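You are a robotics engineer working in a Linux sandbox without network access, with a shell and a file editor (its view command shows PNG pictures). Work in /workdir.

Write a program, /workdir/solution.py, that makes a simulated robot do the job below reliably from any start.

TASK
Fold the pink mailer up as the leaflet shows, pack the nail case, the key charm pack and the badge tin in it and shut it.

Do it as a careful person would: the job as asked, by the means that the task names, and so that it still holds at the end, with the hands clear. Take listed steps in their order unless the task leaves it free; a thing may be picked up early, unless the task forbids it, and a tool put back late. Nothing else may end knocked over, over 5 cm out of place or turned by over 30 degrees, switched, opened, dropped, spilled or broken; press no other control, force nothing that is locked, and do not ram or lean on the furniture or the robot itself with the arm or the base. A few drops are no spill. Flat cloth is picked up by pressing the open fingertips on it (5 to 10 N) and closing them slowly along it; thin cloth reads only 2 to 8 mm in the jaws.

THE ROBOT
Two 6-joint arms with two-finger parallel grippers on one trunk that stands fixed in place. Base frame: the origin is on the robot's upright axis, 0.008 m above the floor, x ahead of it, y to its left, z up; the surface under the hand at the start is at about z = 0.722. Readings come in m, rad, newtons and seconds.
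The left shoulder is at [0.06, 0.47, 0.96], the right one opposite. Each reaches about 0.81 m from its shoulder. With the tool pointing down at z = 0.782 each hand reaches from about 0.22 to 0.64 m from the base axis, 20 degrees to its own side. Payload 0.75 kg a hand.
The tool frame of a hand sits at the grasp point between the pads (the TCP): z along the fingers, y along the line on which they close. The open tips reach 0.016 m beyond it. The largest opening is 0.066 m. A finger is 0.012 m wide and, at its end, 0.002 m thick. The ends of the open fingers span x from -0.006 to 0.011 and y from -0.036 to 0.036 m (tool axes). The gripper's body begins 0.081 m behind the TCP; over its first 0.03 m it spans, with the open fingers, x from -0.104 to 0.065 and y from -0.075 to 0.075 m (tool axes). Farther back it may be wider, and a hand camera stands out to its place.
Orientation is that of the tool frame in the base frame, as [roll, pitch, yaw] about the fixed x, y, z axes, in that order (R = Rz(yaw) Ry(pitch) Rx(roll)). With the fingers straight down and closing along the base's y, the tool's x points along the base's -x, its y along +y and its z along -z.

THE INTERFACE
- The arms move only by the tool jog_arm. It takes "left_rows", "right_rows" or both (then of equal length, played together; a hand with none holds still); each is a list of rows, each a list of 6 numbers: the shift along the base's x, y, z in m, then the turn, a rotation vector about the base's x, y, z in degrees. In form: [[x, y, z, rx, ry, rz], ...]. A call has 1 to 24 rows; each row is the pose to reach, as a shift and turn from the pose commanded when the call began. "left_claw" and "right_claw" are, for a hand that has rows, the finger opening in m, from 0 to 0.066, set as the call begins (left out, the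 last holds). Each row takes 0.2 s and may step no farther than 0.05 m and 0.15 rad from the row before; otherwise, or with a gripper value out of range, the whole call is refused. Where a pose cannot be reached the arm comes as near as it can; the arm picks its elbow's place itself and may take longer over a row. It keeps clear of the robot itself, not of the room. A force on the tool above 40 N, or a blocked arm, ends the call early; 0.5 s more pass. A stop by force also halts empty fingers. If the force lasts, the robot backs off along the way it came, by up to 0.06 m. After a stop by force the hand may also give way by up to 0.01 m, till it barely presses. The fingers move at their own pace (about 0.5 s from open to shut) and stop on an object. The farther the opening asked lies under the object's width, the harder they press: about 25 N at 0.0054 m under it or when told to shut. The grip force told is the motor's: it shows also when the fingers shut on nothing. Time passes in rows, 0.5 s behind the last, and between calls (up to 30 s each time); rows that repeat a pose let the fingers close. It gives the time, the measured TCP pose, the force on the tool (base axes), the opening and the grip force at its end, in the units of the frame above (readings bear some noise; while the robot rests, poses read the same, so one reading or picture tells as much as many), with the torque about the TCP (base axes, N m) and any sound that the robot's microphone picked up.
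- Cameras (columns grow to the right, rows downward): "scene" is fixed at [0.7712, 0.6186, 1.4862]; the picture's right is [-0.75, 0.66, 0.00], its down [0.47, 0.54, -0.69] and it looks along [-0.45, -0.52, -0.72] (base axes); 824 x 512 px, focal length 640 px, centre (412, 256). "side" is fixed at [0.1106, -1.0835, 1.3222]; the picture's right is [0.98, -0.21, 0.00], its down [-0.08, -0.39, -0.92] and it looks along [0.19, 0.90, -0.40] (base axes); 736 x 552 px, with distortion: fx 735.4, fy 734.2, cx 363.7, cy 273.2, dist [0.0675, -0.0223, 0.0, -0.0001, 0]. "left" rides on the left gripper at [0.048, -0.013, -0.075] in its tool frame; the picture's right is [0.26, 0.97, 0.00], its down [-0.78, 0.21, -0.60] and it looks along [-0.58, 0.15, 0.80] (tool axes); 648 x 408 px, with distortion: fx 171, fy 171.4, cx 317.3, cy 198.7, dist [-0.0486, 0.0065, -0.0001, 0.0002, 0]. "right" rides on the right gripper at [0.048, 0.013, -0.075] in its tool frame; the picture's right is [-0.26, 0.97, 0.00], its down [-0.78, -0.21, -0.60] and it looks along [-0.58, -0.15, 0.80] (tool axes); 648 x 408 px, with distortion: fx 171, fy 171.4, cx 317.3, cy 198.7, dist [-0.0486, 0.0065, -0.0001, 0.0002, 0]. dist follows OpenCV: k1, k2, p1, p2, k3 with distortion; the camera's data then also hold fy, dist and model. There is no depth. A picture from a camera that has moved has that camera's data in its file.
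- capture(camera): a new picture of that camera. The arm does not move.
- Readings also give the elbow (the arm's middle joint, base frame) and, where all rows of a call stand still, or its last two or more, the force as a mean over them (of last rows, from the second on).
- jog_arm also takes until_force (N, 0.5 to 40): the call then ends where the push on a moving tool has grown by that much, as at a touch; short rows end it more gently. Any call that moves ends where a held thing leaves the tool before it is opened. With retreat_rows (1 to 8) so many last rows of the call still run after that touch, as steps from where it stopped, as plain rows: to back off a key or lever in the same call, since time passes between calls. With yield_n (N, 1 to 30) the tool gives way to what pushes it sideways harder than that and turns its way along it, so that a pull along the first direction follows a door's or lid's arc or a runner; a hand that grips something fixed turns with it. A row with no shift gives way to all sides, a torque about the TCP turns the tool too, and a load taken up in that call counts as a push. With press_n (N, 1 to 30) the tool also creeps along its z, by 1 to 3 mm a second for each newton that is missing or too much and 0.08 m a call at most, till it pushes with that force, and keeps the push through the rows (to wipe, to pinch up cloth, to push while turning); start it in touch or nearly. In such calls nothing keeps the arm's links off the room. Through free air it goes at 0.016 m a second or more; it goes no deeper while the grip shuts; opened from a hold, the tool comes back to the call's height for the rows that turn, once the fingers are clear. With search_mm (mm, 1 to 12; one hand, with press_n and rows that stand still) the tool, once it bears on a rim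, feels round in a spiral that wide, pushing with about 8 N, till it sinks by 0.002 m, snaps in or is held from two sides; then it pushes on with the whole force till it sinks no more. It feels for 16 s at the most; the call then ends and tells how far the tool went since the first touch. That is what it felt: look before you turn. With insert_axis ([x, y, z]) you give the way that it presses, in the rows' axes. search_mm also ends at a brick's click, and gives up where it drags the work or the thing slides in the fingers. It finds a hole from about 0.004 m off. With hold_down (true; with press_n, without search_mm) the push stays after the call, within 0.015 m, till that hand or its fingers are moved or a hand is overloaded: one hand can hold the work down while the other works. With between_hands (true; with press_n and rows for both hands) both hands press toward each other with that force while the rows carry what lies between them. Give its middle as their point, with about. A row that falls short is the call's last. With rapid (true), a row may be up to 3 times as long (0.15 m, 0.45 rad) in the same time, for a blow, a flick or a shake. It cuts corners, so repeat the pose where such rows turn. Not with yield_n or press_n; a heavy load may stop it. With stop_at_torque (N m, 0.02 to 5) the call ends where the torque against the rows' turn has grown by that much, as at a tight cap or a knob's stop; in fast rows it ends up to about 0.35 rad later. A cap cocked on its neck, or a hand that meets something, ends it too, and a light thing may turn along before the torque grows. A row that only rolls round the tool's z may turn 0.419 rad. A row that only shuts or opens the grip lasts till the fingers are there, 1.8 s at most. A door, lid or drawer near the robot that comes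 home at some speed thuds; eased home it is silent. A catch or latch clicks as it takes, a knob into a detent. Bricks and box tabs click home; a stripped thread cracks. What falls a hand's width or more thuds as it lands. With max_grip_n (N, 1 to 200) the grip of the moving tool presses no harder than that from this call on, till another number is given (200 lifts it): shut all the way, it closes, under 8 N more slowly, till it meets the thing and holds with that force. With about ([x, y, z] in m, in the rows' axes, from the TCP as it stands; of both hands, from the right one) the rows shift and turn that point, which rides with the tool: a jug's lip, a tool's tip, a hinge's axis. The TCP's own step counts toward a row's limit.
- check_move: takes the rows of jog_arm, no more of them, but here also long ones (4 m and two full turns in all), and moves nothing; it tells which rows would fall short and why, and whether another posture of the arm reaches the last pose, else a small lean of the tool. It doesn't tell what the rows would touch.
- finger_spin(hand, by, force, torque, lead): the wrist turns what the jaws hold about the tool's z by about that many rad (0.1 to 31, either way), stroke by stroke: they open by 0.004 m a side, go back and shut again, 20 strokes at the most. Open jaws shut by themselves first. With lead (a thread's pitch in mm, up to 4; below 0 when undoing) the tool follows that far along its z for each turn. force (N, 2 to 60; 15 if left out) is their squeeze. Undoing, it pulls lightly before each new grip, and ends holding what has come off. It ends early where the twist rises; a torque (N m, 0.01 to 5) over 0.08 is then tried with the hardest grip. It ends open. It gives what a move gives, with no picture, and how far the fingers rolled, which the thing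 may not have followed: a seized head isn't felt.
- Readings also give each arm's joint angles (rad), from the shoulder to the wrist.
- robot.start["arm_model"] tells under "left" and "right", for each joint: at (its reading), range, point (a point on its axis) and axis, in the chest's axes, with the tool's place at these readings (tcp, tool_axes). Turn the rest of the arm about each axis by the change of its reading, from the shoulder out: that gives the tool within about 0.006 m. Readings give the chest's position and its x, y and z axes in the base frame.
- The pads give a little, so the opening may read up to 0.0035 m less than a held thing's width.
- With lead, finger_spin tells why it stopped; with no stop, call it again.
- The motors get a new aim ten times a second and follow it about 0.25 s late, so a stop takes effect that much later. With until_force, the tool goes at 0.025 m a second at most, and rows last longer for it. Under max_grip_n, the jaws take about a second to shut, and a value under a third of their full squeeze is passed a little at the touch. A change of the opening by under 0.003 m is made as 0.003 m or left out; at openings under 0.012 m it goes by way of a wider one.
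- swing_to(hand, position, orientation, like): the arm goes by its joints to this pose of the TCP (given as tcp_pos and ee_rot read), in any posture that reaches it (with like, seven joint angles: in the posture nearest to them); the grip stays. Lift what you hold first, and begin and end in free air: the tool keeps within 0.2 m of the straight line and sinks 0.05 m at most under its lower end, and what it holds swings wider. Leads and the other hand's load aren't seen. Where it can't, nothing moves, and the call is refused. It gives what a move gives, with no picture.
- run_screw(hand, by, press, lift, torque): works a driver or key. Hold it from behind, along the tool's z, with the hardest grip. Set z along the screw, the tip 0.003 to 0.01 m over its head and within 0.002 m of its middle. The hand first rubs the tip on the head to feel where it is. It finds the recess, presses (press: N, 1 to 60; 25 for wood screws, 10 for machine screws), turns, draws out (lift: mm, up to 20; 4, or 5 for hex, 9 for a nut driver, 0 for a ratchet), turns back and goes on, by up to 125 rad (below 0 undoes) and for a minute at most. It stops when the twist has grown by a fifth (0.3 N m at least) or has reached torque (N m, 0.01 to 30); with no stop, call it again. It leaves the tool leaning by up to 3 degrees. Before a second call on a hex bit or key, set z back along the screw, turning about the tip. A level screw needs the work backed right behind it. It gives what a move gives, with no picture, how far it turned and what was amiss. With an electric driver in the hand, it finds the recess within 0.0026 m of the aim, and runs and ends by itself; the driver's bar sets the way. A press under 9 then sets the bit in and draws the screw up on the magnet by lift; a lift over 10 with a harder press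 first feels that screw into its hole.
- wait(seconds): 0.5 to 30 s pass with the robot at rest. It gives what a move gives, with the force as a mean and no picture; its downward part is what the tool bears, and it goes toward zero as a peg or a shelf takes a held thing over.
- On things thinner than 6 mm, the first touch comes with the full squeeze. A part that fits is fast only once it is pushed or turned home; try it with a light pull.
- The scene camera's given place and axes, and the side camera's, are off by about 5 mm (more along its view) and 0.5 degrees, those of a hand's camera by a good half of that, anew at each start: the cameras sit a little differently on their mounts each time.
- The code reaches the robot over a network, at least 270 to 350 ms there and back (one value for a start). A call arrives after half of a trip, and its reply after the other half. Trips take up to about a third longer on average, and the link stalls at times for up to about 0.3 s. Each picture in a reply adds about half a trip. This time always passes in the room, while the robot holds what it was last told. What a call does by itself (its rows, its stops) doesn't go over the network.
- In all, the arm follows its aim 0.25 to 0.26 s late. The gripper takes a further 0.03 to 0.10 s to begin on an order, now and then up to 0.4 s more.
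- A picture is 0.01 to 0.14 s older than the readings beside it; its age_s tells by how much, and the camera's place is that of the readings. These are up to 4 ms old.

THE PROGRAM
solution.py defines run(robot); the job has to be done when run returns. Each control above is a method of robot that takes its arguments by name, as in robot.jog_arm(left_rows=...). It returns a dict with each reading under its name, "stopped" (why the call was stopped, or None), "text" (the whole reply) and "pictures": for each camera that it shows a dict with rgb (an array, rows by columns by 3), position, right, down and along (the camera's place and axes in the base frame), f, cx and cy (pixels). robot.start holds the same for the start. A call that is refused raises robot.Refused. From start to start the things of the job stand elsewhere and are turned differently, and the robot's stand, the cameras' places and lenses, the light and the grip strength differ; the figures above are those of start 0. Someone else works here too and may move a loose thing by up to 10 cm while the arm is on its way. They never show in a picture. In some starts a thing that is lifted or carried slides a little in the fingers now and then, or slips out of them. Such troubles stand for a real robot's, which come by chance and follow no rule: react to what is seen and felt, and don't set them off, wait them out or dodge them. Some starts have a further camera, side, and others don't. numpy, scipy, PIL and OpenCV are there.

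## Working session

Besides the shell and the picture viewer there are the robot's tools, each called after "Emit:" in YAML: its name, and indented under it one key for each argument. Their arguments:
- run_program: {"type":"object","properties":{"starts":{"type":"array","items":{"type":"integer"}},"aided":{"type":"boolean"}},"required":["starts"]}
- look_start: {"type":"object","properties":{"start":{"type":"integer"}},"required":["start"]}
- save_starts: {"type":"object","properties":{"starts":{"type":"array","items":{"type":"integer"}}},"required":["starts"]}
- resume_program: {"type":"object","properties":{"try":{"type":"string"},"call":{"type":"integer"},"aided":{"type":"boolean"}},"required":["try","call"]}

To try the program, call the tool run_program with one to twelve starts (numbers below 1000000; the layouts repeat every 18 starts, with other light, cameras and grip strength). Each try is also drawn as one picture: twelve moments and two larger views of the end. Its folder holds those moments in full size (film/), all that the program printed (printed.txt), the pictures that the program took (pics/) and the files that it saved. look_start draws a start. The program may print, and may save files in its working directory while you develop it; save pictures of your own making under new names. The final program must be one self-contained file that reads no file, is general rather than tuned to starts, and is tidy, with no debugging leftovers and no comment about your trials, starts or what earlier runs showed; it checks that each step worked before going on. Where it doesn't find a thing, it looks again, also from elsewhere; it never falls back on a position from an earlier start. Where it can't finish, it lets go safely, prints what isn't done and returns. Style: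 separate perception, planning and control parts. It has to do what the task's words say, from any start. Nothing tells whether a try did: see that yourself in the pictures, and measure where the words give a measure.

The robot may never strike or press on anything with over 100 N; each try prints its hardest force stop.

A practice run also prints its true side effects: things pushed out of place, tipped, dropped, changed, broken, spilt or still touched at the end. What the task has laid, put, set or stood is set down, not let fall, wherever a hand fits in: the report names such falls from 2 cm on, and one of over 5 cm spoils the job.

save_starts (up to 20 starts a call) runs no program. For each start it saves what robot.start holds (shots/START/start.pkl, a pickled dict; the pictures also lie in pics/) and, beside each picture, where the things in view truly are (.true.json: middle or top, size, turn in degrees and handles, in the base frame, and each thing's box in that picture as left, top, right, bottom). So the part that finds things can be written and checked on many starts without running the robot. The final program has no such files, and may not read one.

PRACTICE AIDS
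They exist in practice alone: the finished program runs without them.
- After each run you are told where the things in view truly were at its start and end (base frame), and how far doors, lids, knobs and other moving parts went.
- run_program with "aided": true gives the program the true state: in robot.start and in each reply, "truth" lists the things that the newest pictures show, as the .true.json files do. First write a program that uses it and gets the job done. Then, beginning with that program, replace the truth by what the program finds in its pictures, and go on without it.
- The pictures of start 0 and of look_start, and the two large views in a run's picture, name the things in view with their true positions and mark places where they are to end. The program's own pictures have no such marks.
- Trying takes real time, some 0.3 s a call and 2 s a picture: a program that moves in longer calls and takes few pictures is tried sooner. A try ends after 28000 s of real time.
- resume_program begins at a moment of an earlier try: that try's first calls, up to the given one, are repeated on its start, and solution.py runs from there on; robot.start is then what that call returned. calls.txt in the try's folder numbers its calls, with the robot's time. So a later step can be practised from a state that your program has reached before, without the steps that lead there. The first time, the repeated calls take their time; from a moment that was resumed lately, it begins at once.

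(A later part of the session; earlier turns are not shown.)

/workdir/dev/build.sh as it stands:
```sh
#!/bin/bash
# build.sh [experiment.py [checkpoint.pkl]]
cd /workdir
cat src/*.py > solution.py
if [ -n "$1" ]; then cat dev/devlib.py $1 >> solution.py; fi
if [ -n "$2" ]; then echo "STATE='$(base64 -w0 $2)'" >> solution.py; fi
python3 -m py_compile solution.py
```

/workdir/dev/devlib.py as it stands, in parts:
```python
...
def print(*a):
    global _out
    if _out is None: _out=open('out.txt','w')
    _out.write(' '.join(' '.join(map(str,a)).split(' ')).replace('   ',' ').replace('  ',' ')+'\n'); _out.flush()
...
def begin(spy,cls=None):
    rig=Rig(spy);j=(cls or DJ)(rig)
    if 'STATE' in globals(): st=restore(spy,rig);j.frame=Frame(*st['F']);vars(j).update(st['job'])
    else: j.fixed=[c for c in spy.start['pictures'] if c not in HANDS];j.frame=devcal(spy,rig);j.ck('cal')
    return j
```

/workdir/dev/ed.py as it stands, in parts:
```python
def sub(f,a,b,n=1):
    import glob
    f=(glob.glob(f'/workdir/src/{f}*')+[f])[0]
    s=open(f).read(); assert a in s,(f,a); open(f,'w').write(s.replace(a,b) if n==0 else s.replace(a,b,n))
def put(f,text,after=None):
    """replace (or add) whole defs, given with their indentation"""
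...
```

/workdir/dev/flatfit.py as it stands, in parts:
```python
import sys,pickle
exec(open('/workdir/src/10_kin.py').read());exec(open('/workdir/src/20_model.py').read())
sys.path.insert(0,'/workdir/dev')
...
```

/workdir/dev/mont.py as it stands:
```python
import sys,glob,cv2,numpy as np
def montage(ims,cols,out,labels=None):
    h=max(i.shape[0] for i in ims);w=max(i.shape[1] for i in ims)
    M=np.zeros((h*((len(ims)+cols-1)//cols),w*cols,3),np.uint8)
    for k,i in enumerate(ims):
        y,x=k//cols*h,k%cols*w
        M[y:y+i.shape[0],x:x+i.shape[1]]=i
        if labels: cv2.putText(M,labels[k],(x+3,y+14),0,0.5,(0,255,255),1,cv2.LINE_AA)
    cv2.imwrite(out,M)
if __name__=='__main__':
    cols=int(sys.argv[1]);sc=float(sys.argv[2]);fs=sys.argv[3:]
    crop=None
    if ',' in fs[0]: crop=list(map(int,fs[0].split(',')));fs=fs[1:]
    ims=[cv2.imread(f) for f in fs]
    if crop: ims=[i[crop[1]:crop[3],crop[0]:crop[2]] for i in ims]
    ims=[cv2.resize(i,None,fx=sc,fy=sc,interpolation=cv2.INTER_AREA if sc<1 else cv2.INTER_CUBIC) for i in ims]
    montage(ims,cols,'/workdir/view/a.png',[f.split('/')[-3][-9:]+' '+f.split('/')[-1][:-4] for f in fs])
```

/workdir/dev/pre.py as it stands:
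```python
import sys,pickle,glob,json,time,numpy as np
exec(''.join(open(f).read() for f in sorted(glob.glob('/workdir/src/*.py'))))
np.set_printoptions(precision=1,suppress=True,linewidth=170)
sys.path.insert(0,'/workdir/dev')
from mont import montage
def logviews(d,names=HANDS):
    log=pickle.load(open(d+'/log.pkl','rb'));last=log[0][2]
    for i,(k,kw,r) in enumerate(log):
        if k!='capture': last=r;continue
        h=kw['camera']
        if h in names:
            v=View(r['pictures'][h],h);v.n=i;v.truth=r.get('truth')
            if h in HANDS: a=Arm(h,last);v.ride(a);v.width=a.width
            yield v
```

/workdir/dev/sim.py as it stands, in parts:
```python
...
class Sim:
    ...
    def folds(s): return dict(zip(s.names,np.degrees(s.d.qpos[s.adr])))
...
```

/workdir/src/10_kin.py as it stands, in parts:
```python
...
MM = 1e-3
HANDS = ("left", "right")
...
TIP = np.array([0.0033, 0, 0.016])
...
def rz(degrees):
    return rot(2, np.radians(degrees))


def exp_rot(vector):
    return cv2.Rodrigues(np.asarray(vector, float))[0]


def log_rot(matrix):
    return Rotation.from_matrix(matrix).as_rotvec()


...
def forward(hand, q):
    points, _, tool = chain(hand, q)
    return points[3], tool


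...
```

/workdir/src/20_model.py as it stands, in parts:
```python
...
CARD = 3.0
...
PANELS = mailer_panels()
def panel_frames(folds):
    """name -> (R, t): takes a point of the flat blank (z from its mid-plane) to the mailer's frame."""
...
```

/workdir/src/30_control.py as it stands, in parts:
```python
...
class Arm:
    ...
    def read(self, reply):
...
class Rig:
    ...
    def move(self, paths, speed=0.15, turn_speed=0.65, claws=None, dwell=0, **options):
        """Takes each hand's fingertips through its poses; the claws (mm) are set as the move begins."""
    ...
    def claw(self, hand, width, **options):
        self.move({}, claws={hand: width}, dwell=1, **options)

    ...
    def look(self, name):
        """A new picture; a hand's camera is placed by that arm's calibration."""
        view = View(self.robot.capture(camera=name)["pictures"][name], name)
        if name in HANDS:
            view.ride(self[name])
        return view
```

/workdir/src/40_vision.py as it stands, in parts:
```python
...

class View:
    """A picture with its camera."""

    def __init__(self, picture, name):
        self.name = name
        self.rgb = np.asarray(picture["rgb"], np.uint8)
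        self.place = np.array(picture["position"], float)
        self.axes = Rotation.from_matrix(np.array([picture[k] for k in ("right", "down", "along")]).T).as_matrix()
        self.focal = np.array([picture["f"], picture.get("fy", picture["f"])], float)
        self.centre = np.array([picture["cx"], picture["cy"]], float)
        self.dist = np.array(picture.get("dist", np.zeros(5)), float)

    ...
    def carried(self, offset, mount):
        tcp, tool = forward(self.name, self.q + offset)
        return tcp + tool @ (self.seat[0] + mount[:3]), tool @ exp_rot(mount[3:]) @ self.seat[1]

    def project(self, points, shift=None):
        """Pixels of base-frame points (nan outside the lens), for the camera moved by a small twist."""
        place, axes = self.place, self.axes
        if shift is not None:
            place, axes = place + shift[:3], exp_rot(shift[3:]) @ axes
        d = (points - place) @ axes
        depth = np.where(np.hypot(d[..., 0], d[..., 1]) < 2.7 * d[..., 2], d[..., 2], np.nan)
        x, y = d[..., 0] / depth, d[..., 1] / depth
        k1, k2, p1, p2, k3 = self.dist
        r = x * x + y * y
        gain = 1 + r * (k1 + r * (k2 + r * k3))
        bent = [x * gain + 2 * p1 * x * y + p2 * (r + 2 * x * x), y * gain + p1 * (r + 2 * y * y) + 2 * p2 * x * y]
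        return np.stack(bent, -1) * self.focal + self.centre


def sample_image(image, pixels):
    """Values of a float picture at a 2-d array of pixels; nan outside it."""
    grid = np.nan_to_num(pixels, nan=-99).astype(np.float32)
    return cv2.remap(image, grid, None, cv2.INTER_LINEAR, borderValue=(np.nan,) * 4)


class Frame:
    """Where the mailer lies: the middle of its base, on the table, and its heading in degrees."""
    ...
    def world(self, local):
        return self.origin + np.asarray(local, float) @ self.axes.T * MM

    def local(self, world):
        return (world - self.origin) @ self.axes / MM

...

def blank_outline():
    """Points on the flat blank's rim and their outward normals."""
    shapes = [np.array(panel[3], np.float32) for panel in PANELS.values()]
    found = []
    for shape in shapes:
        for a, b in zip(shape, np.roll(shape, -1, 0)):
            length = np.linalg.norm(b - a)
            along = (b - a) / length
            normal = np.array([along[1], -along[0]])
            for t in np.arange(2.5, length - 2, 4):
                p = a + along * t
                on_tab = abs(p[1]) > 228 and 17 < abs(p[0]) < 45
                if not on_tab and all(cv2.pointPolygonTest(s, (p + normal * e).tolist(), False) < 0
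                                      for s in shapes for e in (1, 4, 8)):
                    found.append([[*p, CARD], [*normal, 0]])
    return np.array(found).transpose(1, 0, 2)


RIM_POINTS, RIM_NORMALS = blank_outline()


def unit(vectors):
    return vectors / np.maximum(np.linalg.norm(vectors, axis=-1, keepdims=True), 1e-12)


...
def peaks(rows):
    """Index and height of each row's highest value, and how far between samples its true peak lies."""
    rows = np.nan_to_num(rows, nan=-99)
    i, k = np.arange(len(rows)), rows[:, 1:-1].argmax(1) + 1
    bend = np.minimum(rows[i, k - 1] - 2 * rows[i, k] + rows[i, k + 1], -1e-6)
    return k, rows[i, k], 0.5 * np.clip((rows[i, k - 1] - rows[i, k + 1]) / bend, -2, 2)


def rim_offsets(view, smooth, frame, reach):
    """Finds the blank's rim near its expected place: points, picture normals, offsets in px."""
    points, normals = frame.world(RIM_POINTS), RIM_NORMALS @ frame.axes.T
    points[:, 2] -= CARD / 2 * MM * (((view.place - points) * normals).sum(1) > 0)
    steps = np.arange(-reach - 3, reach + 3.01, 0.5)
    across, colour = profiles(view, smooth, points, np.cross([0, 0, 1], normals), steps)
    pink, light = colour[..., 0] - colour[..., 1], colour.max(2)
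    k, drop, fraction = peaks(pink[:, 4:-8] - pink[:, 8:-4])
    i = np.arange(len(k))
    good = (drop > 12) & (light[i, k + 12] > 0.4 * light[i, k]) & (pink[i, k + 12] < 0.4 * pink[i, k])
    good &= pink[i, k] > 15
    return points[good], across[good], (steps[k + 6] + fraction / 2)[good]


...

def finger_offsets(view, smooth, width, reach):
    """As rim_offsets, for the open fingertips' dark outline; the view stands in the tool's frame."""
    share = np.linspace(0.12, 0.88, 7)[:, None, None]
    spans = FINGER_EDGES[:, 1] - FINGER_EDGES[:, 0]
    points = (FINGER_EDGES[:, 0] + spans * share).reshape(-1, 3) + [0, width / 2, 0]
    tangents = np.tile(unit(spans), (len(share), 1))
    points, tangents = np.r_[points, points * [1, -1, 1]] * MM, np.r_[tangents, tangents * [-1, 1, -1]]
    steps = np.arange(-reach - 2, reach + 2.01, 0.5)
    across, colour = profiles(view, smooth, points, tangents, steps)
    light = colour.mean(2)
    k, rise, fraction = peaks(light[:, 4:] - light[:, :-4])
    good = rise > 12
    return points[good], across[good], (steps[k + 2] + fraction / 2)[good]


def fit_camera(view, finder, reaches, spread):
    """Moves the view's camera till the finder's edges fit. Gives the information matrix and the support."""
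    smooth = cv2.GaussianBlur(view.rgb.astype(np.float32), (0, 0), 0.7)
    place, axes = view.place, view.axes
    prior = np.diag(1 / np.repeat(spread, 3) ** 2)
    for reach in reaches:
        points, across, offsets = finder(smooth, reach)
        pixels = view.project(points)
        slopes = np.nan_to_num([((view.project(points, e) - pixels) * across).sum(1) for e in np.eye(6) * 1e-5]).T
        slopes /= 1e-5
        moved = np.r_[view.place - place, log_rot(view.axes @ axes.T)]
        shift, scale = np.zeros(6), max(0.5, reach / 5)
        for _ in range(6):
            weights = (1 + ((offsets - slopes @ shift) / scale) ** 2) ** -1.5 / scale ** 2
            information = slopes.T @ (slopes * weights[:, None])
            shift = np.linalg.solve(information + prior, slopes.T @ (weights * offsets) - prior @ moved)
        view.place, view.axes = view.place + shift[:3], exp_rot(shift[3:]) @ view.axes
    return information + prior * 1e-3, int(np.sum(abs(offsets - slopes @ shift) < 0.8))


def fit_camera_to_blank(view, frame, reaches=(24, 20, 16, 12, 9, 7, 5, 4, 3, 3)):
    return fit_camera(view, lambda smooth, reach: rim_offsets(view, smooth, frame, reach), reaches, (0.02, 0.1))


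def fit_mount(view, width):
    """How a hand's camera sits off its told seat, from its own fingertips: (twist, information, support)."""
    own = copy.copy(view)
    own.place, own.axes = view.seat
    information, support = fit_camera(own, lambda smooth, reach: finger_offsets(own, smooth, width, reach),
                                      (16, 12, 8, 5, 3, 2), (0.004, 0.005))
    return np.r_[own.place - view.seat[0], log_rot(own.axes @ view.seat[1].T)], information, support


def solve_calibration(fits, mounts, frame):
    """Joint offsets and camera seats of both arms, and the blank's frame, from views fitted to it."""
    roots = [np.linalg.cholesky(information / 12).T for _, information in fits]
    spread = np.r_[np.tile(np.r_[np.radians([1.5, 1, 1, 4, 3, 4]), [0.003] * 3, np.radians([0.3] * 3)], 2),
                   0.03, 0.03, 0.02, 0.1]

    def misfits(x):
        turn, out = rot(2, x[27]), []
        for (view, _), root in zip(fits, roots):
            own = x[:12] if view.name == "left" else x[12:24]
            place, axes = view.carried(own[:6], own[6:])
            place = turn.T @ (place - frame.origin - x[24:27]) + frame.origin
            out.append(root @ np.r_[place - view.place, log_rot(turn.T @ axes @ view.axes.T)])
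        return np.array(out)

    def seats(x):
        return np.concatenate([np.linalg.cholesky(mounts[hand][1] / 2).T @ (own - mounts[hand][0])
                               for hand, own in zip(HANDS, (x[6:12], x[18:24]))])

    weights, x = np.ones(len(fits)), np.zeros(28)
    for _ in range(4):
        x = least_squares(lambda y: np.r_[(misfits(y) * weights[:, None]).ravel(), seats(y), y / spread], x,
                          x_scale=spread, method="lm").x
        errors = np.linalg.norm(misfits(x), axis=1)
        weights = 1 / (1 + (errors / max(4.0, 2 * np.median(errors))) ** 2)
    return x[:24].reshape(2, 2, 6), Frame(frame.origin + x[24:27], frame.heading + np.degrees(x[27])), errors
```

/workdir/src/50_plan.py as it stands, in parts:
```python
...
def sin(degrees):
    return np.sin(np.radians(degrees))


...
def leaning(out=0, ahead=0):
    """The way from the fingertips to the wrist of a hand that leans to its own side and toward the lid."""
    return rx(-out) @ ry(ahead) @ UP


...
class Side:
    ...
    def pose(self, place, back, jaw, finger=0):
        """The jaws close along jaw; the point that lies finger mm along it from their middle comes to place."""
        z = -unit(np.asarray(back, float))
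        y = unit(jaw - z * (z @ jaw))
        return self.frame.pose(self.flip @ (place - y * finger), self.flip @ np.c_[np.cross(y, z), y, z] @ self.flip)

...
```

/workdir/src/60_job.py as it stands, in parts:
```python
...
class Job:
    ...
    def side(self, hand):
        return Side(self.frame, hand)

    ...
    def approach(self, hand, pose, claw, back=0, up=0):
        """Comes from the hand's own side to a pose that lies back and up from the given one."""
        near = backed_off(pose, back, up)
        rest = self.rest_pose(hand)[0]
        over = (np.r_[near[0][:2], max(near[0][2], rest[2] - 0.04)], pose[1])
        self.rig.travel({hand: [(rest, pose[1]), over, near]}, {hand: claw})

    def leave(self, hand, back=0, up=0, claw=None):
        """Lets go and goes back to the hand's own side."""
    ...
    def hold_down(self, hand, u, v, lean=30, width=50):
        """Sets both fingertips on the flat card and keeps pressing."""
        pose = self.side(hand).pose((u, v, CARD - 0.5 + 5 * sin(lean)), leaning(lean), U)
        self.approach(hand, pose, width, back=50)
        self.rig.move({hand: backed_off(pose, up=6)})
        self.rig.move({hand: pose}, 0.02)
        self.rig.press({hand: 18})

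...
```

View /workdir/view/a.png

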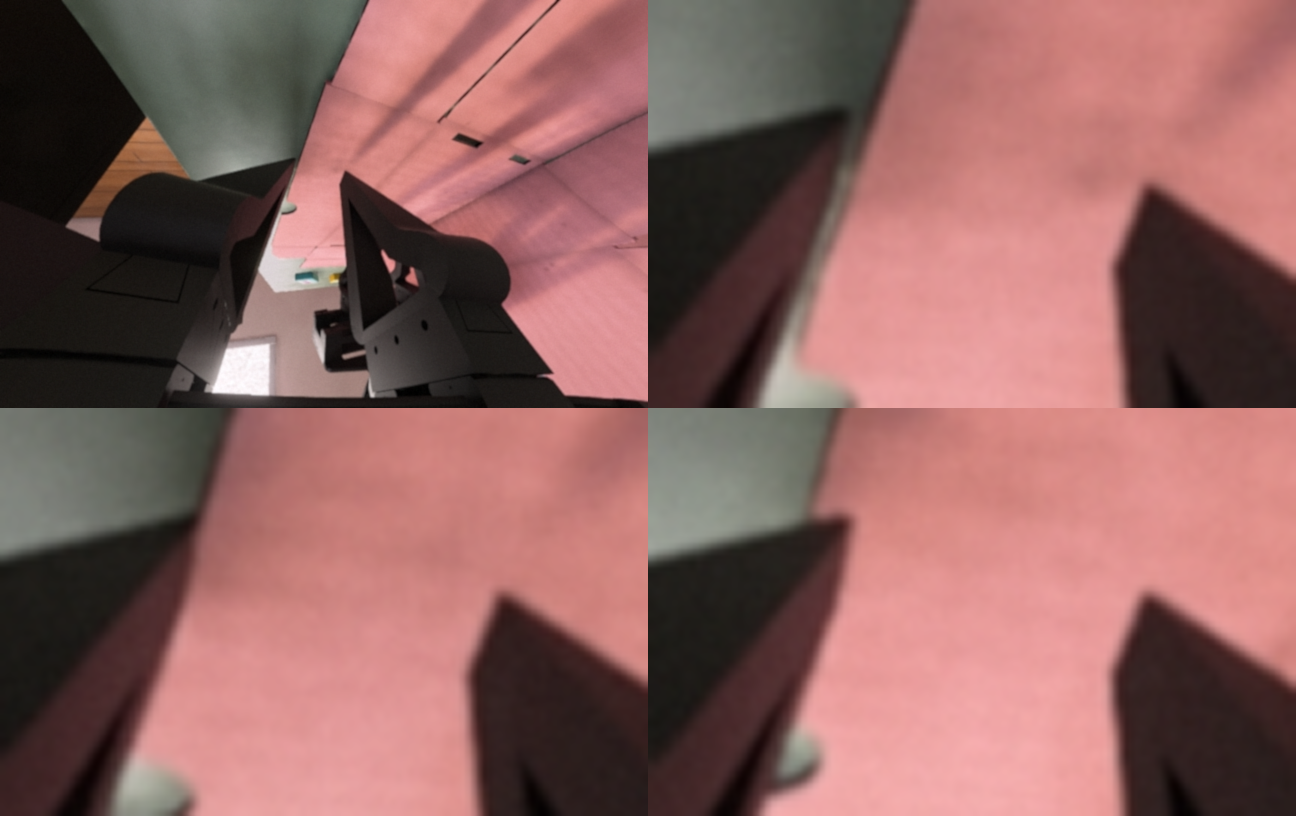

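```bash
cd /workdir
cat > /tmp/e.py <<'E'
exec(open('/workdir/dev/ed.py').read())
drop('40','blank_outline','rim_offsets','fit_camera_to_blank')
sub('40','RIM_POINTS, RIM_NORMALS = blank_outline()\n\n\n','')
s=open('src/20_model.py').read().rstrip('\n')+'''


def stacked_frames(folds):
    return [np.array(part) for part in zip(*panel_frames(folds).values())]


def rim_samples():
    """Points on the panels' rims in the flat blank: their places, outward normals and panel numbers."""
    found = []
    for number, (_, _, _, outline) in enumerate(PANELS.values()):
        for a, b in zip(np.array(outline), np.roll(outline, -1, 0)):
            length = np.linalg.norm(b - a)
            along = (b - a) / length
            for p in a + along * np.arange(2.5, length - 2, 4)[:, None]:
                on_tab = abs(p[1]) > 228 and 17 < abs(p[0]) < 45
                if not on_tab:
                    found.append([*p, 0, along[1], -along[0], 0, number])
    found = np.array(found)
    return found[:, :3], found[:, 3:6], found[:, 6].astype(int)


def panel_map():
    """The flat blank as a picture of panel numbers, a cell to a mm, with the base's middle at MAP_MIDDLE."""
    cells = np.full((2 * MAP_MIDDLE + 1,) * 2, 255, np.uint8)
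    for number, (_, _, _, outline) in enumerate(PANELS.values()):
        cv2.fillPoly(cells, [np.int32(np.round(outline) + MAP_MIDDLE)], number)
    return cells


def hangs_on(name, crease):
    return name is not None and (name == crease or hangs_on(PANELS[name][0], crease))


MAP_MIDDLE = 300
PANEL_MAP = panel_map()
CREASES = list(PANELS)[1:]
HANGS_ON = np.array([[hangs_on(name, crease) for crease in CREASES] for name in PANELS])
CREASE_POINTS = np.array([[*PANELS[name][1], 0] for name in CREASES], float)
CREASE_AXES = np.array([[*PANELS[name][2], 0] for name in CREASES], float)
RIM_POINTS, RIM_NORMALS, RIM_PANELS = rim_samples()


def meets_card(frames, eye, rays):
    """Which of the rays from the eye meet the mailer; all in its frame."""
    r, t = frames
    start = np.einsum("pij,pi->pj", r, eye - t).astype(np.float32)[..., None]
    ways = r.transpose(0, 2, 1).astype(np.float32) @ rays.T.astype(np.float32)
    reach = -start[:, 2:] / np.where(ways[:, 2:] == 0, np.float32(1e-9), ways[:, 2:])
    cells = np.clip(start[:, :2] + ways[:, :2] * reach + (MAP_MIDDLE + 0.5), 0, 2 * MAP_MIDDLE).astype(int)
    return ((PANEL_MAP[cells[:, 1], cells[:, 0]] == np.arange(len(r))[:, None]) & (reach[:, 0] > 0)).any(0)


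'''
open('src/20_model.py','w').write(s)
put('40','''
    def rays(self, pixels):
        """Base-frame directions through these pixels."""
        ideal = bent = (np.asarray(pixels, float) - self.centre) / self.focal
        k1, k2, _, _, k3 = self.dist
        for _ in range(8):
            r = np.minimum((ideal ** 2).sum(-1, keepdims=True), 7.3)
            ideal = bent / (1 + r * (k1 + r * (k2 + r * k3)))
        return unit(np.concatenate([ideal, np.ones_like(r)], -1) @ self.axes.T)
''','project')
sub('40','''        self.place = np.array(picture["position"], float)''','''        self.smooth = cv2.GaussianBlur(self.rgb.astype(np.float32), (0, 0), 0.7)
        self.place = np.array(picture["position"], float)''')
put('40','''
def profiles(view, points, tangents, steps):
    """Picture normals of edges at these points, and the picture's values at so many px along them."""
    pixels = view.project(points)
    along = unit(view.project(points + tangents * 1e-4) - pixels)
    across = np.c_[-along[:, 1], along[:, 0]]
    return across, sample_image(view.smooth, pixels[:, None] + across[:, None] * steps[:, None])
''')
put('40','''
def rim_offsets(view, frame, folds, reach):
    """Finds the mailer's outline near its expected place.

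    Gives points, picture normals, offsets in px, and how the points move with each crease.
    """
    r, t = frames = stacked_frames(folds)
    eye = frame.local(view.place)
    own = r[RIM_PANELS]
    points = np.einsum("nij,nj->ni", own, RIM_POINTS) + t[RIM_PANELS]
    normals = np.einsum("nij,nj->ni", own, RIM_NORMALS)
    sight = unit(points - eye)
    face = own[:, :, 2] * -np.sign((own[:, :, 2] * sight).sum(1, keepdims=True))
    points += face * CARD / 2 * ((sight * normals).sum(1, keepdims=True) > 0)
    tangents = np.cross(face, normals)
    aside = unit(np.cross(sight, tangents)) / view.focal[0]
    sight = unit(points - eye)
    shown = meets_card(frames, eye, sight - 4 * aside)
    for pixels in (2, 4, 3 + reach / 2):
        shown &= ~meets_card(frames, eye, sight + pixels * aside)
    steps = np.arange(-reach - 3, reach + 3.01, 0.5)
    across, colour = profiles(view, frame.world(points), tangents @ frame.axes.T, steps)
    pink, light = colour[..., 0] - colour[..., 1], colour.max(2)
    k, drop, fraction = peaks(pink[:, 4:-8] - pink[:, 8:-4])
    i = np.arange(len(k))
    good = (drop > 12) & (light[i, k + 12] > 0.4 * light[i, k]) & (pink[i, k + 12] < 0.4 * pink[i, k])
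    good &= shown & (pink[i, k] > 15)
    pivots = np.einsum("pij,pj->pi", r[1:], CREASE_POINTS) + t[1:]
    levers = np.cross(np.einsum("pij,pj->pi", r[1:], CREASE_AXES), points[good, None] - pivots)
    levers = levers * HANGS_ON[RIM_PANELS[good], :, None] @ frame.axes.T * np.radians(MM)
    return frame.world(points[good]), across[good], (steps[k + 6] + fraction / 2)[good], levers
''','peaks')
sub('40','def finger_offsets(view, smooth, width, reach):','def finger_offsets(view, width, reach):')
sub('40','profiles(view, smooth, points, tangents, steps)','profiles(view, points, tangents, steps)')
sub('40','(steps[k + 2] + fraction / 2)[good]','(steps[k + 2] + fraction / 2)[good], np.zeros((good.sum(), 0, 3))')
put('40','''
def fit_camera(view, finder, reaches, spread):
    """Moves the view's camera, and the finder's own unknowns, till the finder's edges fit.

    Gives those unknowns, the information matrix and the number of edge points that agree.
    """
    place, axes = view.place, view.axes
    prior = np.diag(1 / np.square(spread))
    state = np.zeros(len(spread))
    for reach in reaches:
        points, across, offsets, levers = finder(reach, state[6:])
        pixels = view.project(points)
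        pull = np.nan_to_num([((view.project(points + e) - pixels) * across).sum(1) / 1e-5 for e in np.eye(3) * 1e-5]).T
        slopes = np.c_[-pull, np.cross(pull, points - view.place), np.einsum("ni,nki->nk", pull, levers)]
        step, scale = np.zeros(len(state)), max(0.5, reach / 5)
        for _ in range(6):
            weights = (1 + ((offsets - slopes @ step) / scale) ** 2) ** -1.5 / scale ** 2 / ALIKE_POINTS
            information = slopes.T @ (slopes * weights[:, None])
            step = np.linalg.solve(information + prior, slopes.T @ (weights * offsets) - prior @ state)
        state = state + step
        view.place, view.axes = place + state[:3], exp_rot(state[3:6]) @ axes
    return state[6:], information + prior * 1e-3, int(np.sum(abs(offsets - slopes @ step) < 0.8))


def fit_camera_to_blank(view, frame, reaches=(24, 20, 16, 12, 9, 7, 5, 4, 3, 3)):
    spread = np.r_[[0.05] * 3, [0.25] * 3, [0.01] * len(CREASES)]
    _, information, support = fit_camera(view, lambda reach, _: rim_offsets(view, frame, {}, reach), reaches, spread)
    return information[:6, :6], support


def fit_mount(view, width):
    """How a hand's camera sits off its told seat, from its own fingertips: (twist, information, support)."""
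    own = copy.copy(view)
    own.place, own.axes = view.seat
    _, information, support = fit_camera(own, lambda reach, _: finger_offsets(own, width, reach),
                                         (16, 12, 8, 5, 3, 2), [0.01] * 3 + [0.012] * 3)
    return np.r_[own.place - view.seat[0], log_rot(own.axes @ view.seat[1].T)], information, support
''')
sub('40','information / 12','information / 2')
sub('40','mounts[hand][1] / 2','mounts[hand][1] * 3')
sub('40','class View:','ALIKE_POINTS = 6\n\n\nclass View:')
sub('40','''    def project(self, points, shift=None):
        """Pixels of base-frame points (nan outside the lens), for the camera moved by a small twist."""
        place, axes = self.place, self.axes
        if shift is not None:
            place, axes = place + shift[:3], exp_rot(shift[3:]) @ axes
        d = (points - place) @ axes''','''    def project(self, points):
        """Pixels of base-frame points; nan outside the lens."""
        d = (points - self.place) @ self.axes''')
put('40','''
def tint(colour):
    """Redness and blueness against green, which shade leaves much the same."""
    return np.log((colour[..., [0, 2]] + 6) / (colour[..., 1:2] + 6))


class Outline:
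    """Rays through a picture that vote for card (1) or against it (-1); dark ones may show an arm and don't vote."""

    def __init__(self, view, pink, middle, count=2500):
        height, width = view.rgb.shape[:2]
        pixels = np.mgrid[2:width:3, 2:height:3].reshape(2, -1).T
        rays, colour = view.rays(pixels), view.smooth[pixels[:, 1], pixels[:, 0]]
        off, light = tint(colour) - pink, colour.max(1)
        card = (abs(off[:, 0] - 0.08) < 0.28) & (abs(off[:, 1]) < 0.25)
        ahead = np.maximum(rays @ (middle - view.place), 0)
        near = np.linalg.norm(view.place + rays * ahead[:, None] - middle, axis=1) < 0.42
        lit = np.flatnonzero(near & (light > np.where(card, 0.33, 0.42) * np.percentile(light, 85)))
        chosen = np.random.default_rng(0).permutation(lit)[:count]
        self.eye, self.rays, self.votes = view.place, rays[chosen], np.where(card[chosen], 1, -1)

    def covered(self, frame, frames):
        return meets_card(frames, frame.local(self.eye), self.rays @ frame.axes)

    def score(self, frame, frames):
        return int(self.votes[self.covered(frame, frames)].sum())

    def agreement(self, frame, folds):
        votes = self.votes[self.covered(frame, stacked_frames(folds))]
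        return np.sum(votes > 0) / (len(votes) + 5)

    def climb(self, frame, folds, steps):
        """Shifts and turns the frame, by steps of so many mm, as long as the outline fits better."""
        frames = stacked_frames(folds)
        best = self.score(frame, frames)
        ways = [np.array(way) - 1 for way in np.ndindex(3, 3, 3) if 0 < np.abs(np.array(way) - 1).sum() < 3]
        for step in steps:
            for _ in range(8):
                before = best
                for way in ways:
                    other = Frame(frame.world([*way[:2] * step, 0]), frame.heading + way[2] * step / 2.2)
                    score = self.score(other, frames)
                    if score > best + 2:
                        frame, best = other, score
                if best == before:
                    break
        return frame, best

    def sweep(self, frame, folds, name, span):
        """The angle within the span at which a flap fits best."""
        angles = np.arange(span[0], span[1] + 1, 4.0)
        scores = [self.score(frame, stacked_frames({**folds, name: a})) for a in angles]
        return angles[np.argmax(scores - abs(angles - folds.get(name, 0)) * 0.05)]


def fit_mailer(view, pink, frame, folds, spans, pivot):
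    """The mailer's frame and folds as one picture shows them, truest at the pivot; None if it doesn't fit.

    The creases named in spans may stand anywhere within them, the others about as the folds say.
    """
    outline = Outline(view, pink, frame.origin)
    spread = np.r_[[0.01] * 3, 0.008, 0.008, 0.1,
                   [12 if name in spans else 3 if abs(folds.get(name, 0)) > 3 else 0.7 for name in CREASES]]
    fits = []
    for steps in ((), (24, 12, 6, 3)):
        start, angles = outline.climb(frame, folds, steps)[0], dict(folds)
        for name, span in spans.items():
            angles[name] = outline.sweep(start, angles, name, span)
        angles = np.array([angles.get(name, 0) for name in CREASES])
        own = copy.copy(view)
        change, _, support = fit_camera(
            own, lambda reach, by: rim_offsets(own, start, dict(zip(CREASES, angles + by)), reach),
            (16, 12, 9, 7, 5, 4, 3, 3), spread)
        turn = view.axes @ own.axes.T
        heading = start.heading + np.degrees(log_rot(turn)[2])
        lever = start.local(own.place + (pivot - view.place) @ turn)
        found = Frame(pivot - rz(heading) @ lever * MM, heading), dict(zip(CREASES, angles + change))
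        fits.append((support, outline.agreement(*found), *found))
    return max(fits, key=lambda fit: fit[0] * fit[1] ** 4)
''')
s=open('src/40_vision.py').read().rstrip('\n')+'\n\n\n';open('src/40_vision.py','w').write(s)
s=open('src/50_plan.py').read().rstrip('\n')+'\n\n\n';open('src/50_plan.py','w').write(s)
E
python3 /tmp/e.py
cat >> dev/pre.py <<'E'
def draw(v,F,folds,col=(0,255,255),im=None):
    im=v.rgb[...,::-1].copy() if im is None else im;r,t=stacked_frames(folds)
    for p in v.project(F.world(np.einsum('nij,nj->ni',r[RIM_PANELS],RIM_POINTS)+t[RIM_PANELS])):
        if np.isfinite(p).all() and 0<=p[0]<im.shape[1]-1 and 0<=p[1]<im.shape[0]-1: im[int(p[1]+.5),int(p[0]+.5)]=col
    return im
def calviews(d,st,names=HANDS):
    for v in logviews(d,names):
        if v.name in HANDS:
            a=st['arms'][v.name];v.place,v.axes=v.carried(a['offset'],a['mount']);p,R=forward(v.name,v.q+a['offset']);v.tip=p+R@TIP
        yield v
def short(folds,lim=1.5): return ' '.join((''.join(w[0] for w in n.split()) if ' ' in n else n)+f'={a:.0f}' for n,a in folds.items() if abs(a)>lim)
E
cat > /tmp/v.py <<'E'
exec(open('/workdir/dev/pre.py').read())
st=pickle.load(open('runs/016_start8/ck_back.pkl','rb'));F0=Frame(*pickle.load(open('runs/016_start8/ck_cal.pkl','rb'))['F']);F=Frame(*st['F'])
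pink={}
for v in calviews('runs/016_start8',st):
    o=Outline(v,np.array([.45,0]),F0.origin);px=v.project(v.place+o.rays[o.covered(F0,stacked_frames({}))]);c=tint(sample_image(v.smooth,px[None])[0]);pink[v.name]=np.nanmedian(c,0)
    n,ag,G,f=fit_mailer(v,pink[v.name],F0,{},{},v.tip)
    print(v.n,v.name,np.nanpercentile(c,(3,50,97),axis=0).T.ravel()*100,n,round(ag,2),G.local(v.tip)-F0.local(v.tip),round(G.heading,1))
ims=[]
for v in calviews('runs/017_start8',st):
    if v.n+95 not in(96,97,106,112,120,130,137,138,143,147): continue
    t=time.time();n,ag,G,f=fit_mailer(v,pink[v.name],F,{'back':75},{'back':(40,100),'front':(0,90),'right back ear':(-20,20),'left back ear':(-20,20)},v.tip)
    print(v.n+95,v.name,n,round(ag,2),G.origin*1000,round(G.heading,1),G.local(v.tip),short(f),round(time.time()-t,1))
    if v.n+95 in (96,97,130,138): ims.append(draw(v,G,f))
montage(ims,2,'view/a.png')
E
python3 /tmp/v.py
```

```text
5 left [30.9 36.3 42.7 -2.8  0.5  4.5] 207 0.99 [-0.1  1.3 -0.8] 1.5
7 left [36.1 39.7 42.4 -1.3 -0.1  0.9] 147 0.99 [-0.2  0.3 -0.8] 1.5
9 left [32.8 39.8 47.1 -3.   0.1  4.8] 182 0.99 [ 0.9  1.1 -0.5] 1.6
11 left [36.1 39.6 43.7 -1.   0.1  3.9] 117 0.99 [ 0.5  0.2 -1.4] 1.7
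13 left [31.4 38.2 44.9 -4.3  0.2  2.1] 208 0.99 [-0.4  0.4 -0. ] 1.4
15 left [35.8 39.7 42.2 -1.7 -0.1  2. ] 103 0.99 [ 0.8 -0.3 -1.3] 1.7
18 right [28.7 37.4 45.1 -4.8 -0.9  1.2] 213 0.99 [ 0.6 -0.5 -0.4] 1.5
20 right [33.7 39.4 43.9 -2.2 -0.7  1.2] 152 0.99 [-0.  -0.7  0. ] 1.5
22 right [31.7 41.4 48.6 -4.2 -0.8  4.2] 206 0.99 [ 0.6 -1.2 -0.4] 1.4
24 right [29.6 38.5 44.5 -2.3 -0.7  2.6] 111 0.99 [ 0.5 -0.2 -1.1] 1.5
26 right [34.2 40.3 47.  -5.1 -0.9  3.6] 207 0.99 [-0.5 -0.2  0.1] 1.6
28 right [25.5 35.7 42.8 -3.  -0.7  1.2] 103 0.99 [ 0.5  0.4 -0.8] 1.6
96 left 0 0.0 [396.   10.  736.5] -5.0 [ 47.9 268.  361.5] back=76 0.3
97 right 224 0.96 [388.7   5.1 736.9] -6.2 [  18.7 -276.3  149.3] back=81 lbe=3 rbe=-8 0.2
106 left 74 1.0 [389.7   6.4 736.9] -6.2 [-109.4   46.7    5. ] back=76 lbe=16 0.2
112 left 55 1.0 [390.    6.5 736.5] -6.3 [-107.1   44.     6.2] front=2 back=76 0.2
120 left 48 1.0 [390.    5.8 736.5] -6.4 [-93.1  43.8  22. ] back=64 0.2
130 left 67 0.99 [389.8   4.5 736.6] -6.4 [-70.9  46.2  40.8] back=81 0.2
137 left 74 0.99 [389.8   4.2 736.6] -6.4 [-52.5  46.8  49.9] back=80 rbe=-8 0.2
138 right 47 0.99 [388.1   4.1 736.6] -6.2 [-9.4 -6.8  4.7] back=107 lbe=-17 0.3
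143 right 45 0.99 [391.4  10.6 735.2] -6.1 [-11.9 -13.6   6.2] front=2 back=93 lbe=-4 0.3
147 right 159 0.97 [388.    4.9 735.9] -6.2 [ -13.6 -268.2  149.9] back=80 lbe=3 rbe=-9 0.2
```

View /workdir/view/a.png

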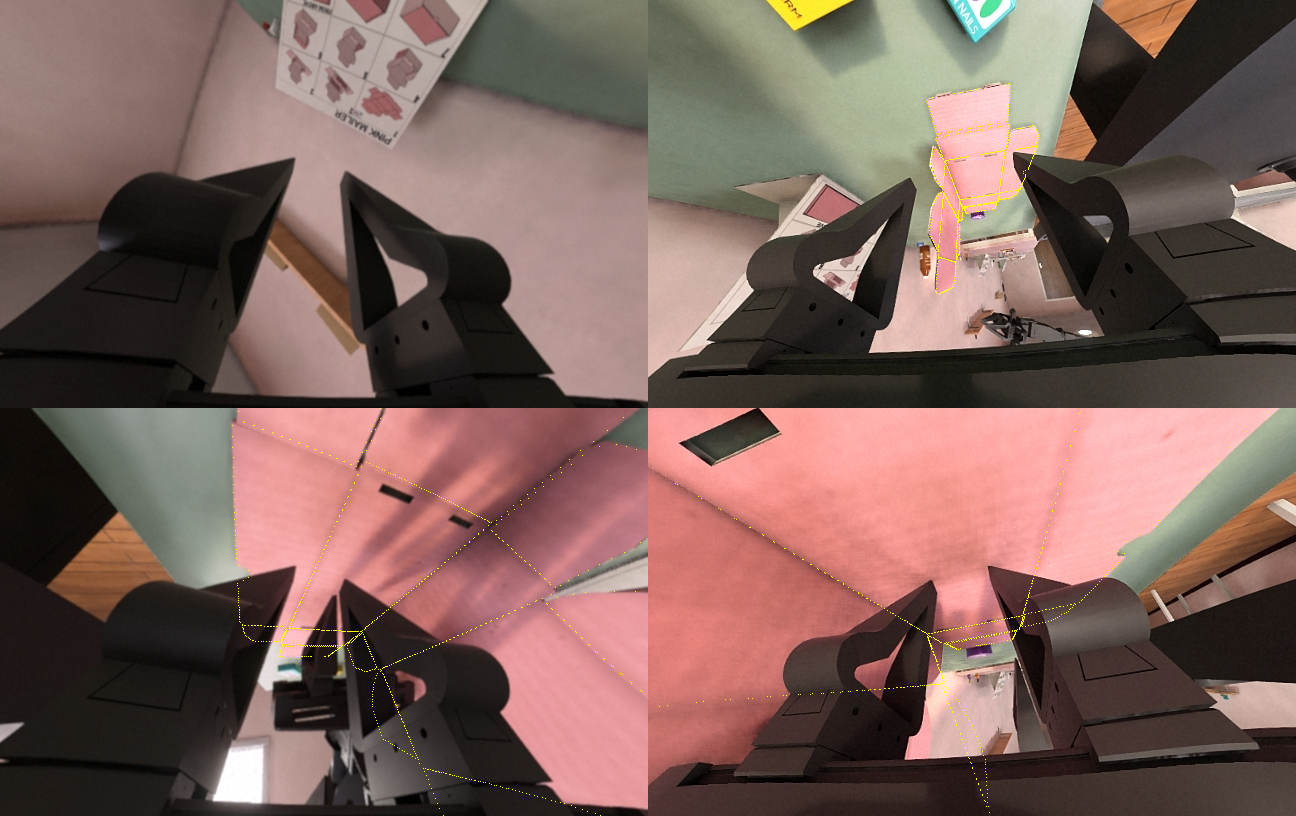

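```bash
cd /workdir && cat > /tmp/e.py <<'E'
exec(open('/workdir/dev/ed.py').read())
sub('40','card = (abs(off[:, 0] - 0.08) < 0.28) & (abs(off[:, 1]) < 0.25)','card = (off[:, 0] > np.where(light > 248, -0.27, -0.14)) & (off[:, 0] < 0.36) & (abs(off[:, 1]) < 0.22)')
sub('40','def fit_mailer(view, pink, frame, folds, spans, pivot):','def fit_mailer(view, pink, frame, folds, spans, pivot, searches=((), (24, 12, 6, 3))):')
sub('40','for steps in ((), (24, 12, 6, 3)):','for steps in searches:')
E
python3 /tmp/e.py; cat > dev/e11.py <<'E'
def main(spy):
    j=begin(spy); j.frame=Frame((.389,.005,.7366),-6.3);rig=j.rig;arm=rig['left'];h='left'
    j.hold_down("right", -12, 10, lean=30, width=36)
    first=True
    for lean,tilt,press,settle,load in ((0,12,3,0,3),(18,12,3,0,3.5),(0,12,0,1,2),(18,12,0,1,2),(0,18,2,1,3),(18,18,2,1,3)):
        back=leaning(lean,-tilt)
        def touch(r,z,w): return j.side(h).pose(np.array([-59-r,45,z+5*sin(lean)]),back,U,-w/2)
        if first: j.approach(h,touch(66,0,40),40,up=18);first=False
        rig.move({h:touch(66,18,40)},claws={h:40},dwell=2)
        n,ag,j.frame,_=fit_mailer(rig.look(h),np.array([.39,0]),j.frame,{'back':80},{},arm.pose[0],((),))
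        out=[]
        def log(t):
            p=j.side(h).place(arm.pose,-arm.width/2);out.append(f"{t}({p[0]+122:.1f},{p[2]-5*sin(lean):.1f} q{arm.squeeze} a{spy.T['pink mailer front wall']['now']})")
        rig.move({h:touch(66,5,40)},.05);rig.move({h:touch(66,-1,40)},.02);log('T')
        if press: rig.press({h:press});log('P')
        if settle: arm.push=np.zeros(3);arm.lean=np.zeros(6)
        for w in (32,27,22,17,13):
            rig.claw(h,w);log('C')
            if arm.squeeze>load: break
        rig.look(h)
        arm.push=np.zeros(3);r=66-(40-w)/2
        for z in (1.5,4,6.5,9): rig.move({h:touch(r,z,w)},.02);log('L')
        print(lean,tilt,press,settle,load,n,j.frame.origin*1000,*out)
        rig.move({h:touch(72,10,w)},.05)
    j.leave(h,up=30);j.leave('right',back=70)
E
dev/build.sh dev/e11.py runs/016_start8/ck_back.pkl
```

```text
(no output)
```

Emit:
resume_program:
  try: "016_start8"
  call: 95
  aided: true

```text
start 8: the program ran to its end; ended at 318 s after 100 calls; force stops 0; side effects: none; picture: runs/018_start8/film.png
truly, at the start (base frame, m): pink mailer middle [0.322, 0.01, 0.737], turned -88.0 degrees; nail case middle [0.356, -0.318, 0.744], turned 114.0 degrees; pink mailer inside top [0.326, 0.01, 0.739], turned -88.0 degrees; key charm pack middle [0.466, -0.349, 0.745], turned 92.0 degrees; badge tin middle [0.431, 0.263, 0.745], turned 9.0 degrees; pink mailer right inner wall middle [0.33, -0.189, 0.737], turned to 0.0 degrees (shut 90.0, open 0.0); pink mailer right wall top middle [0.328, -0.155, 0.737], turned to 0.0 degrees (shut 90.0, open 0.0); pink mailer right outer wall middle [0.327, -0.12, 0.737], turned to -0.0 degrees (shut 90.0, open 0.0); pink mailer front wall middle [0.232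, 0.006, 0.737], turned to -0.0 degrees (shut 90.0, open 0.0); pink mailer right front ear middle [0.238, -0.115, 0.737], turned to -0.0 degrees (shut 90.0, open 0.0); pink mailer left front ear middle [0.228, 0.127, 0.737], turned to -0.0 degrees (shut 90.0, open 0.0); pink mailer left outer wall middle [0.316, 0.14, 0.737], turned to -0.0 degrees (shut 90.0, open 0.0); pink mailer right back ear middle [0.416, -0.108, 0.737], turned to 0.0 degrees (shut 90.0, open 0.0); pink mailer left wall top middle [0.315, 0.175, 0.737], turned to 0.0 degrees (shut 90.0, open 0.0); pink mailer back wall middle [0.412, 0.014, 0.737], turned to -0.0 degrees (shut 90.0, open 0.0); pink mailer left back ear middle [0.406, 0.135, 0.737], turned to 0.0 degrees (shut 90.0, open 0.0)
truly, at the end (base frame, m): pink mailer middle [0.406, 0.003, 0.737], turned -99.0 degrees; nail case middle [0.356, -0.318, 0.744], turned 114.0 degrees; pink mailer inside top [0.41, 0.003, 0.739], turned -99.0 degrees; key charm pack middle [0.466, -0.349, 0.745], turned 92.0 degrees; badge tin middle [0.433, 0.265, 0.745], turned 13.0 degrees; pink mailer left inner wall middle [0.438, 0.2, 0.738], turned to -0.0 degrees (shut 90.0, open 0.0); pink mailer right inner wall middle [0.375, -0.193, 0.737], turned to 0.2 degrees (shut 90.0, open 0.0); pink mailer right lid wing middle [0.473, -0.119, 0.856], turned to -0.1 degrees (shut 90.0, open 0.0); pink mailer left wall top middle [0.432, 0.166, 0.737], turned to 0.0 degrees (shut 90.0, open 0.0); pink mailer right wall top middle [0.38, -0.16, 0.737], turned to -0.1 degrees (shut 90.0, open 0.0); pink mailer left lid wing middle [0.508, 0.099, 0.856], turned to 0.0 degrees (shut 90.0, open 0.0); pink mailer left outer wall middle [0.427, 0.132, 0.737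], turned to 0.2 degrees (shut 90.0, open 0.0); pink mailer right outer wall middle [0.386, -0.125, 0.737], turned to 0.1 degrees (shut 90.0, open 0.0); pink mailer left back ear middle [0.489, 0.113, 0.767], turned to 3.2 degrees (shut 90.0, open 0.0); pink mailer right back ear middle [0.456, -0.127, 0.766], turned to -9.0 degrees (shut 90.0, open 0.0); pink mailer left front ear middle [0.338, 0.137, 0.738], turned to 0.8 degrees (shut 90.0, open 0.0)
truly, parts that move: pink mailer right inner wall turns from 90 (shut) to 0 (open) degrees: 0 at the start, 0 to 0.2 on the way, 0.2 at the end; pink mailer right wall top turns from 90 (shut) to 0 (open) degrees: 0 at the start, -0.1 to 0 on the way, -0.1 at the end; pink mailer right outer wall turns from 90 (shut) to 0 (open) degrees: -0 at the start, -0 to 0.1 on the way, 0.1 at the end; pink mailer front wall turns from 90 (shut) to 0 (open) degrees: -0 at the start, -0 to 4 on the way, 0.8 at the end; pink mailer right front ear turns from 90 (shut) to 0 (open) degrees: -0 at the start, -0 to 1.3 on the way, 1.2 at the end; pink mailer left front ear turns from 90 (shut) to 0 (open) degrees: -0 at the start, -0 to 0.9 on the way, 0.8 at the end; pink mailer left outer wall turns from 90 (shut) to 0 (open) degrees: -0 at the start, -0 to 0.7 on the way, 0.2 at the end; pink mailer right back ear turns from 90 (shut) to 0 (open) degrees: 0 at the start, -9.1 to 0 on the way, -9 at the end
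```

```bash
cd /workdir && dev/o 400
```

```text
== runs/018_start8
0 12 3 0 3 103 [390.2 6. 737.6] T(-6.5,-0.3 q0.5 a0.1) P(-6.5,-0.3 q0.1 a0.1) C(-3.2,-0.1 q1.4 a0.1) C(-0.8,-0.1 q1.6 a0.1) C(0.2,-0.4 q2.2 a-0.0) C(1.1,-0.2 q2.3 a0.0) C(1.6,-0.2 q2.8 a-0.0) L(1.7,-0.2 q3.5 a0.0) L(1.6,-0.1 q2.4 a0.2) L(1.7,1.8 q2.2 a2.0) L(1.8,3.6 q2.5 a3.6)
18 12 3 0 3.5 35 [390.7 3.1 736.7] T(-3.5,0.7 q0.2 a0.9) P(-3.6,0.7 q0.0 a0.9) C(-1.4,0.8 q1.8 a0.9) C(0.2,0.7 q1.1 a0.6) C(0.5,0.8 q2.8 a0.5) C(1.3,0.7 q2.8 a0.4) C(1.9,0.7 q3.7 a0.3) L(2.1,0.6 q3.3 a0.2) L(2.2,0.5 q3.6 a0.2) L(2.2,1.1 q3.6 a0.8) L(2.0,4.4 q2.6 a4.0)
0 12 0 1 2 68 [392.7 4.1 736.9] T(-3.4,0.5 q0.9 a0.8) C(-0.2,0.8 q0.2 a0.7) C(0.4,1.6 q2.0 a0.8) C(1.7,2.0 q1.7 a1.0) C(2.9,2.5 q2.5 a0.9) L(2.9,2.5 q1.3 a0.9) L(2.7,2.7 q1.6 a0.9) L(6.5,6.7 q0.1 a0.9) L(7.3,8.9 q0.0 a0.9)
18 12 0 1 2 32 [394.3 -0. 735.9] T(-2.7,1.7 q1.0 a0.9) C(-0.2,1.6 q1.3 a0.5) C(0.5,2.1 q0.2 a0.6) C(1.5,2.3 q1.4 a0.7) C(2.7,2.6 q3.2 a0.7) L(2.9,1.5 q2.4 a0.0) L(2.9,1.2 q1.8 a0.0) L(2.5,2.4 q2.1 a0.8) L(4.0,6.9 q0.1 a1.2)
0 18 2 1 3 84 [397.1 1. 737.6] T(-3.8,-0.2 q0.0 a1.2) P(-3.9,-0.1 q0.6 a1.2) C(-0.3,0.0 q0.0 a0.6) C(0.7,0.8 q1.9 a0.9) C(1.8,1.4 q1.5 a1.1) C(3.1,2.1 q3.0 a1.4) C(4.2,2.4 q3.1 a1.3) L(4.0,0.6 q2.7 a-0.0) L(4.2,1.2 q3.4 a0.9) L(5.7,4.4 q0.1 a1.2) L(10.2,7.2 q0.1 a1.2)
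18 18 2 1 3 35 [400.2 -1.3 737.1] T(-2.0,0.5 q0.2 a1.2) P(-1.8,0.6 q0.1 a1.2) C(-0.4,0.9 q0.7 a0.9) C(0.4,1.5 q0.5 a1.2) C(1.7,2.1 q0.7 a1.4) C(2.8,2.8 q3.1 a1.5) L(2.7,0.3 q2.5 a1.3) L(2.6,0.3 q1.1 a1.4) L(2.6,2.0 q2.2 a2.6) L(6.1,8.3 q0.1 a0.8)
```

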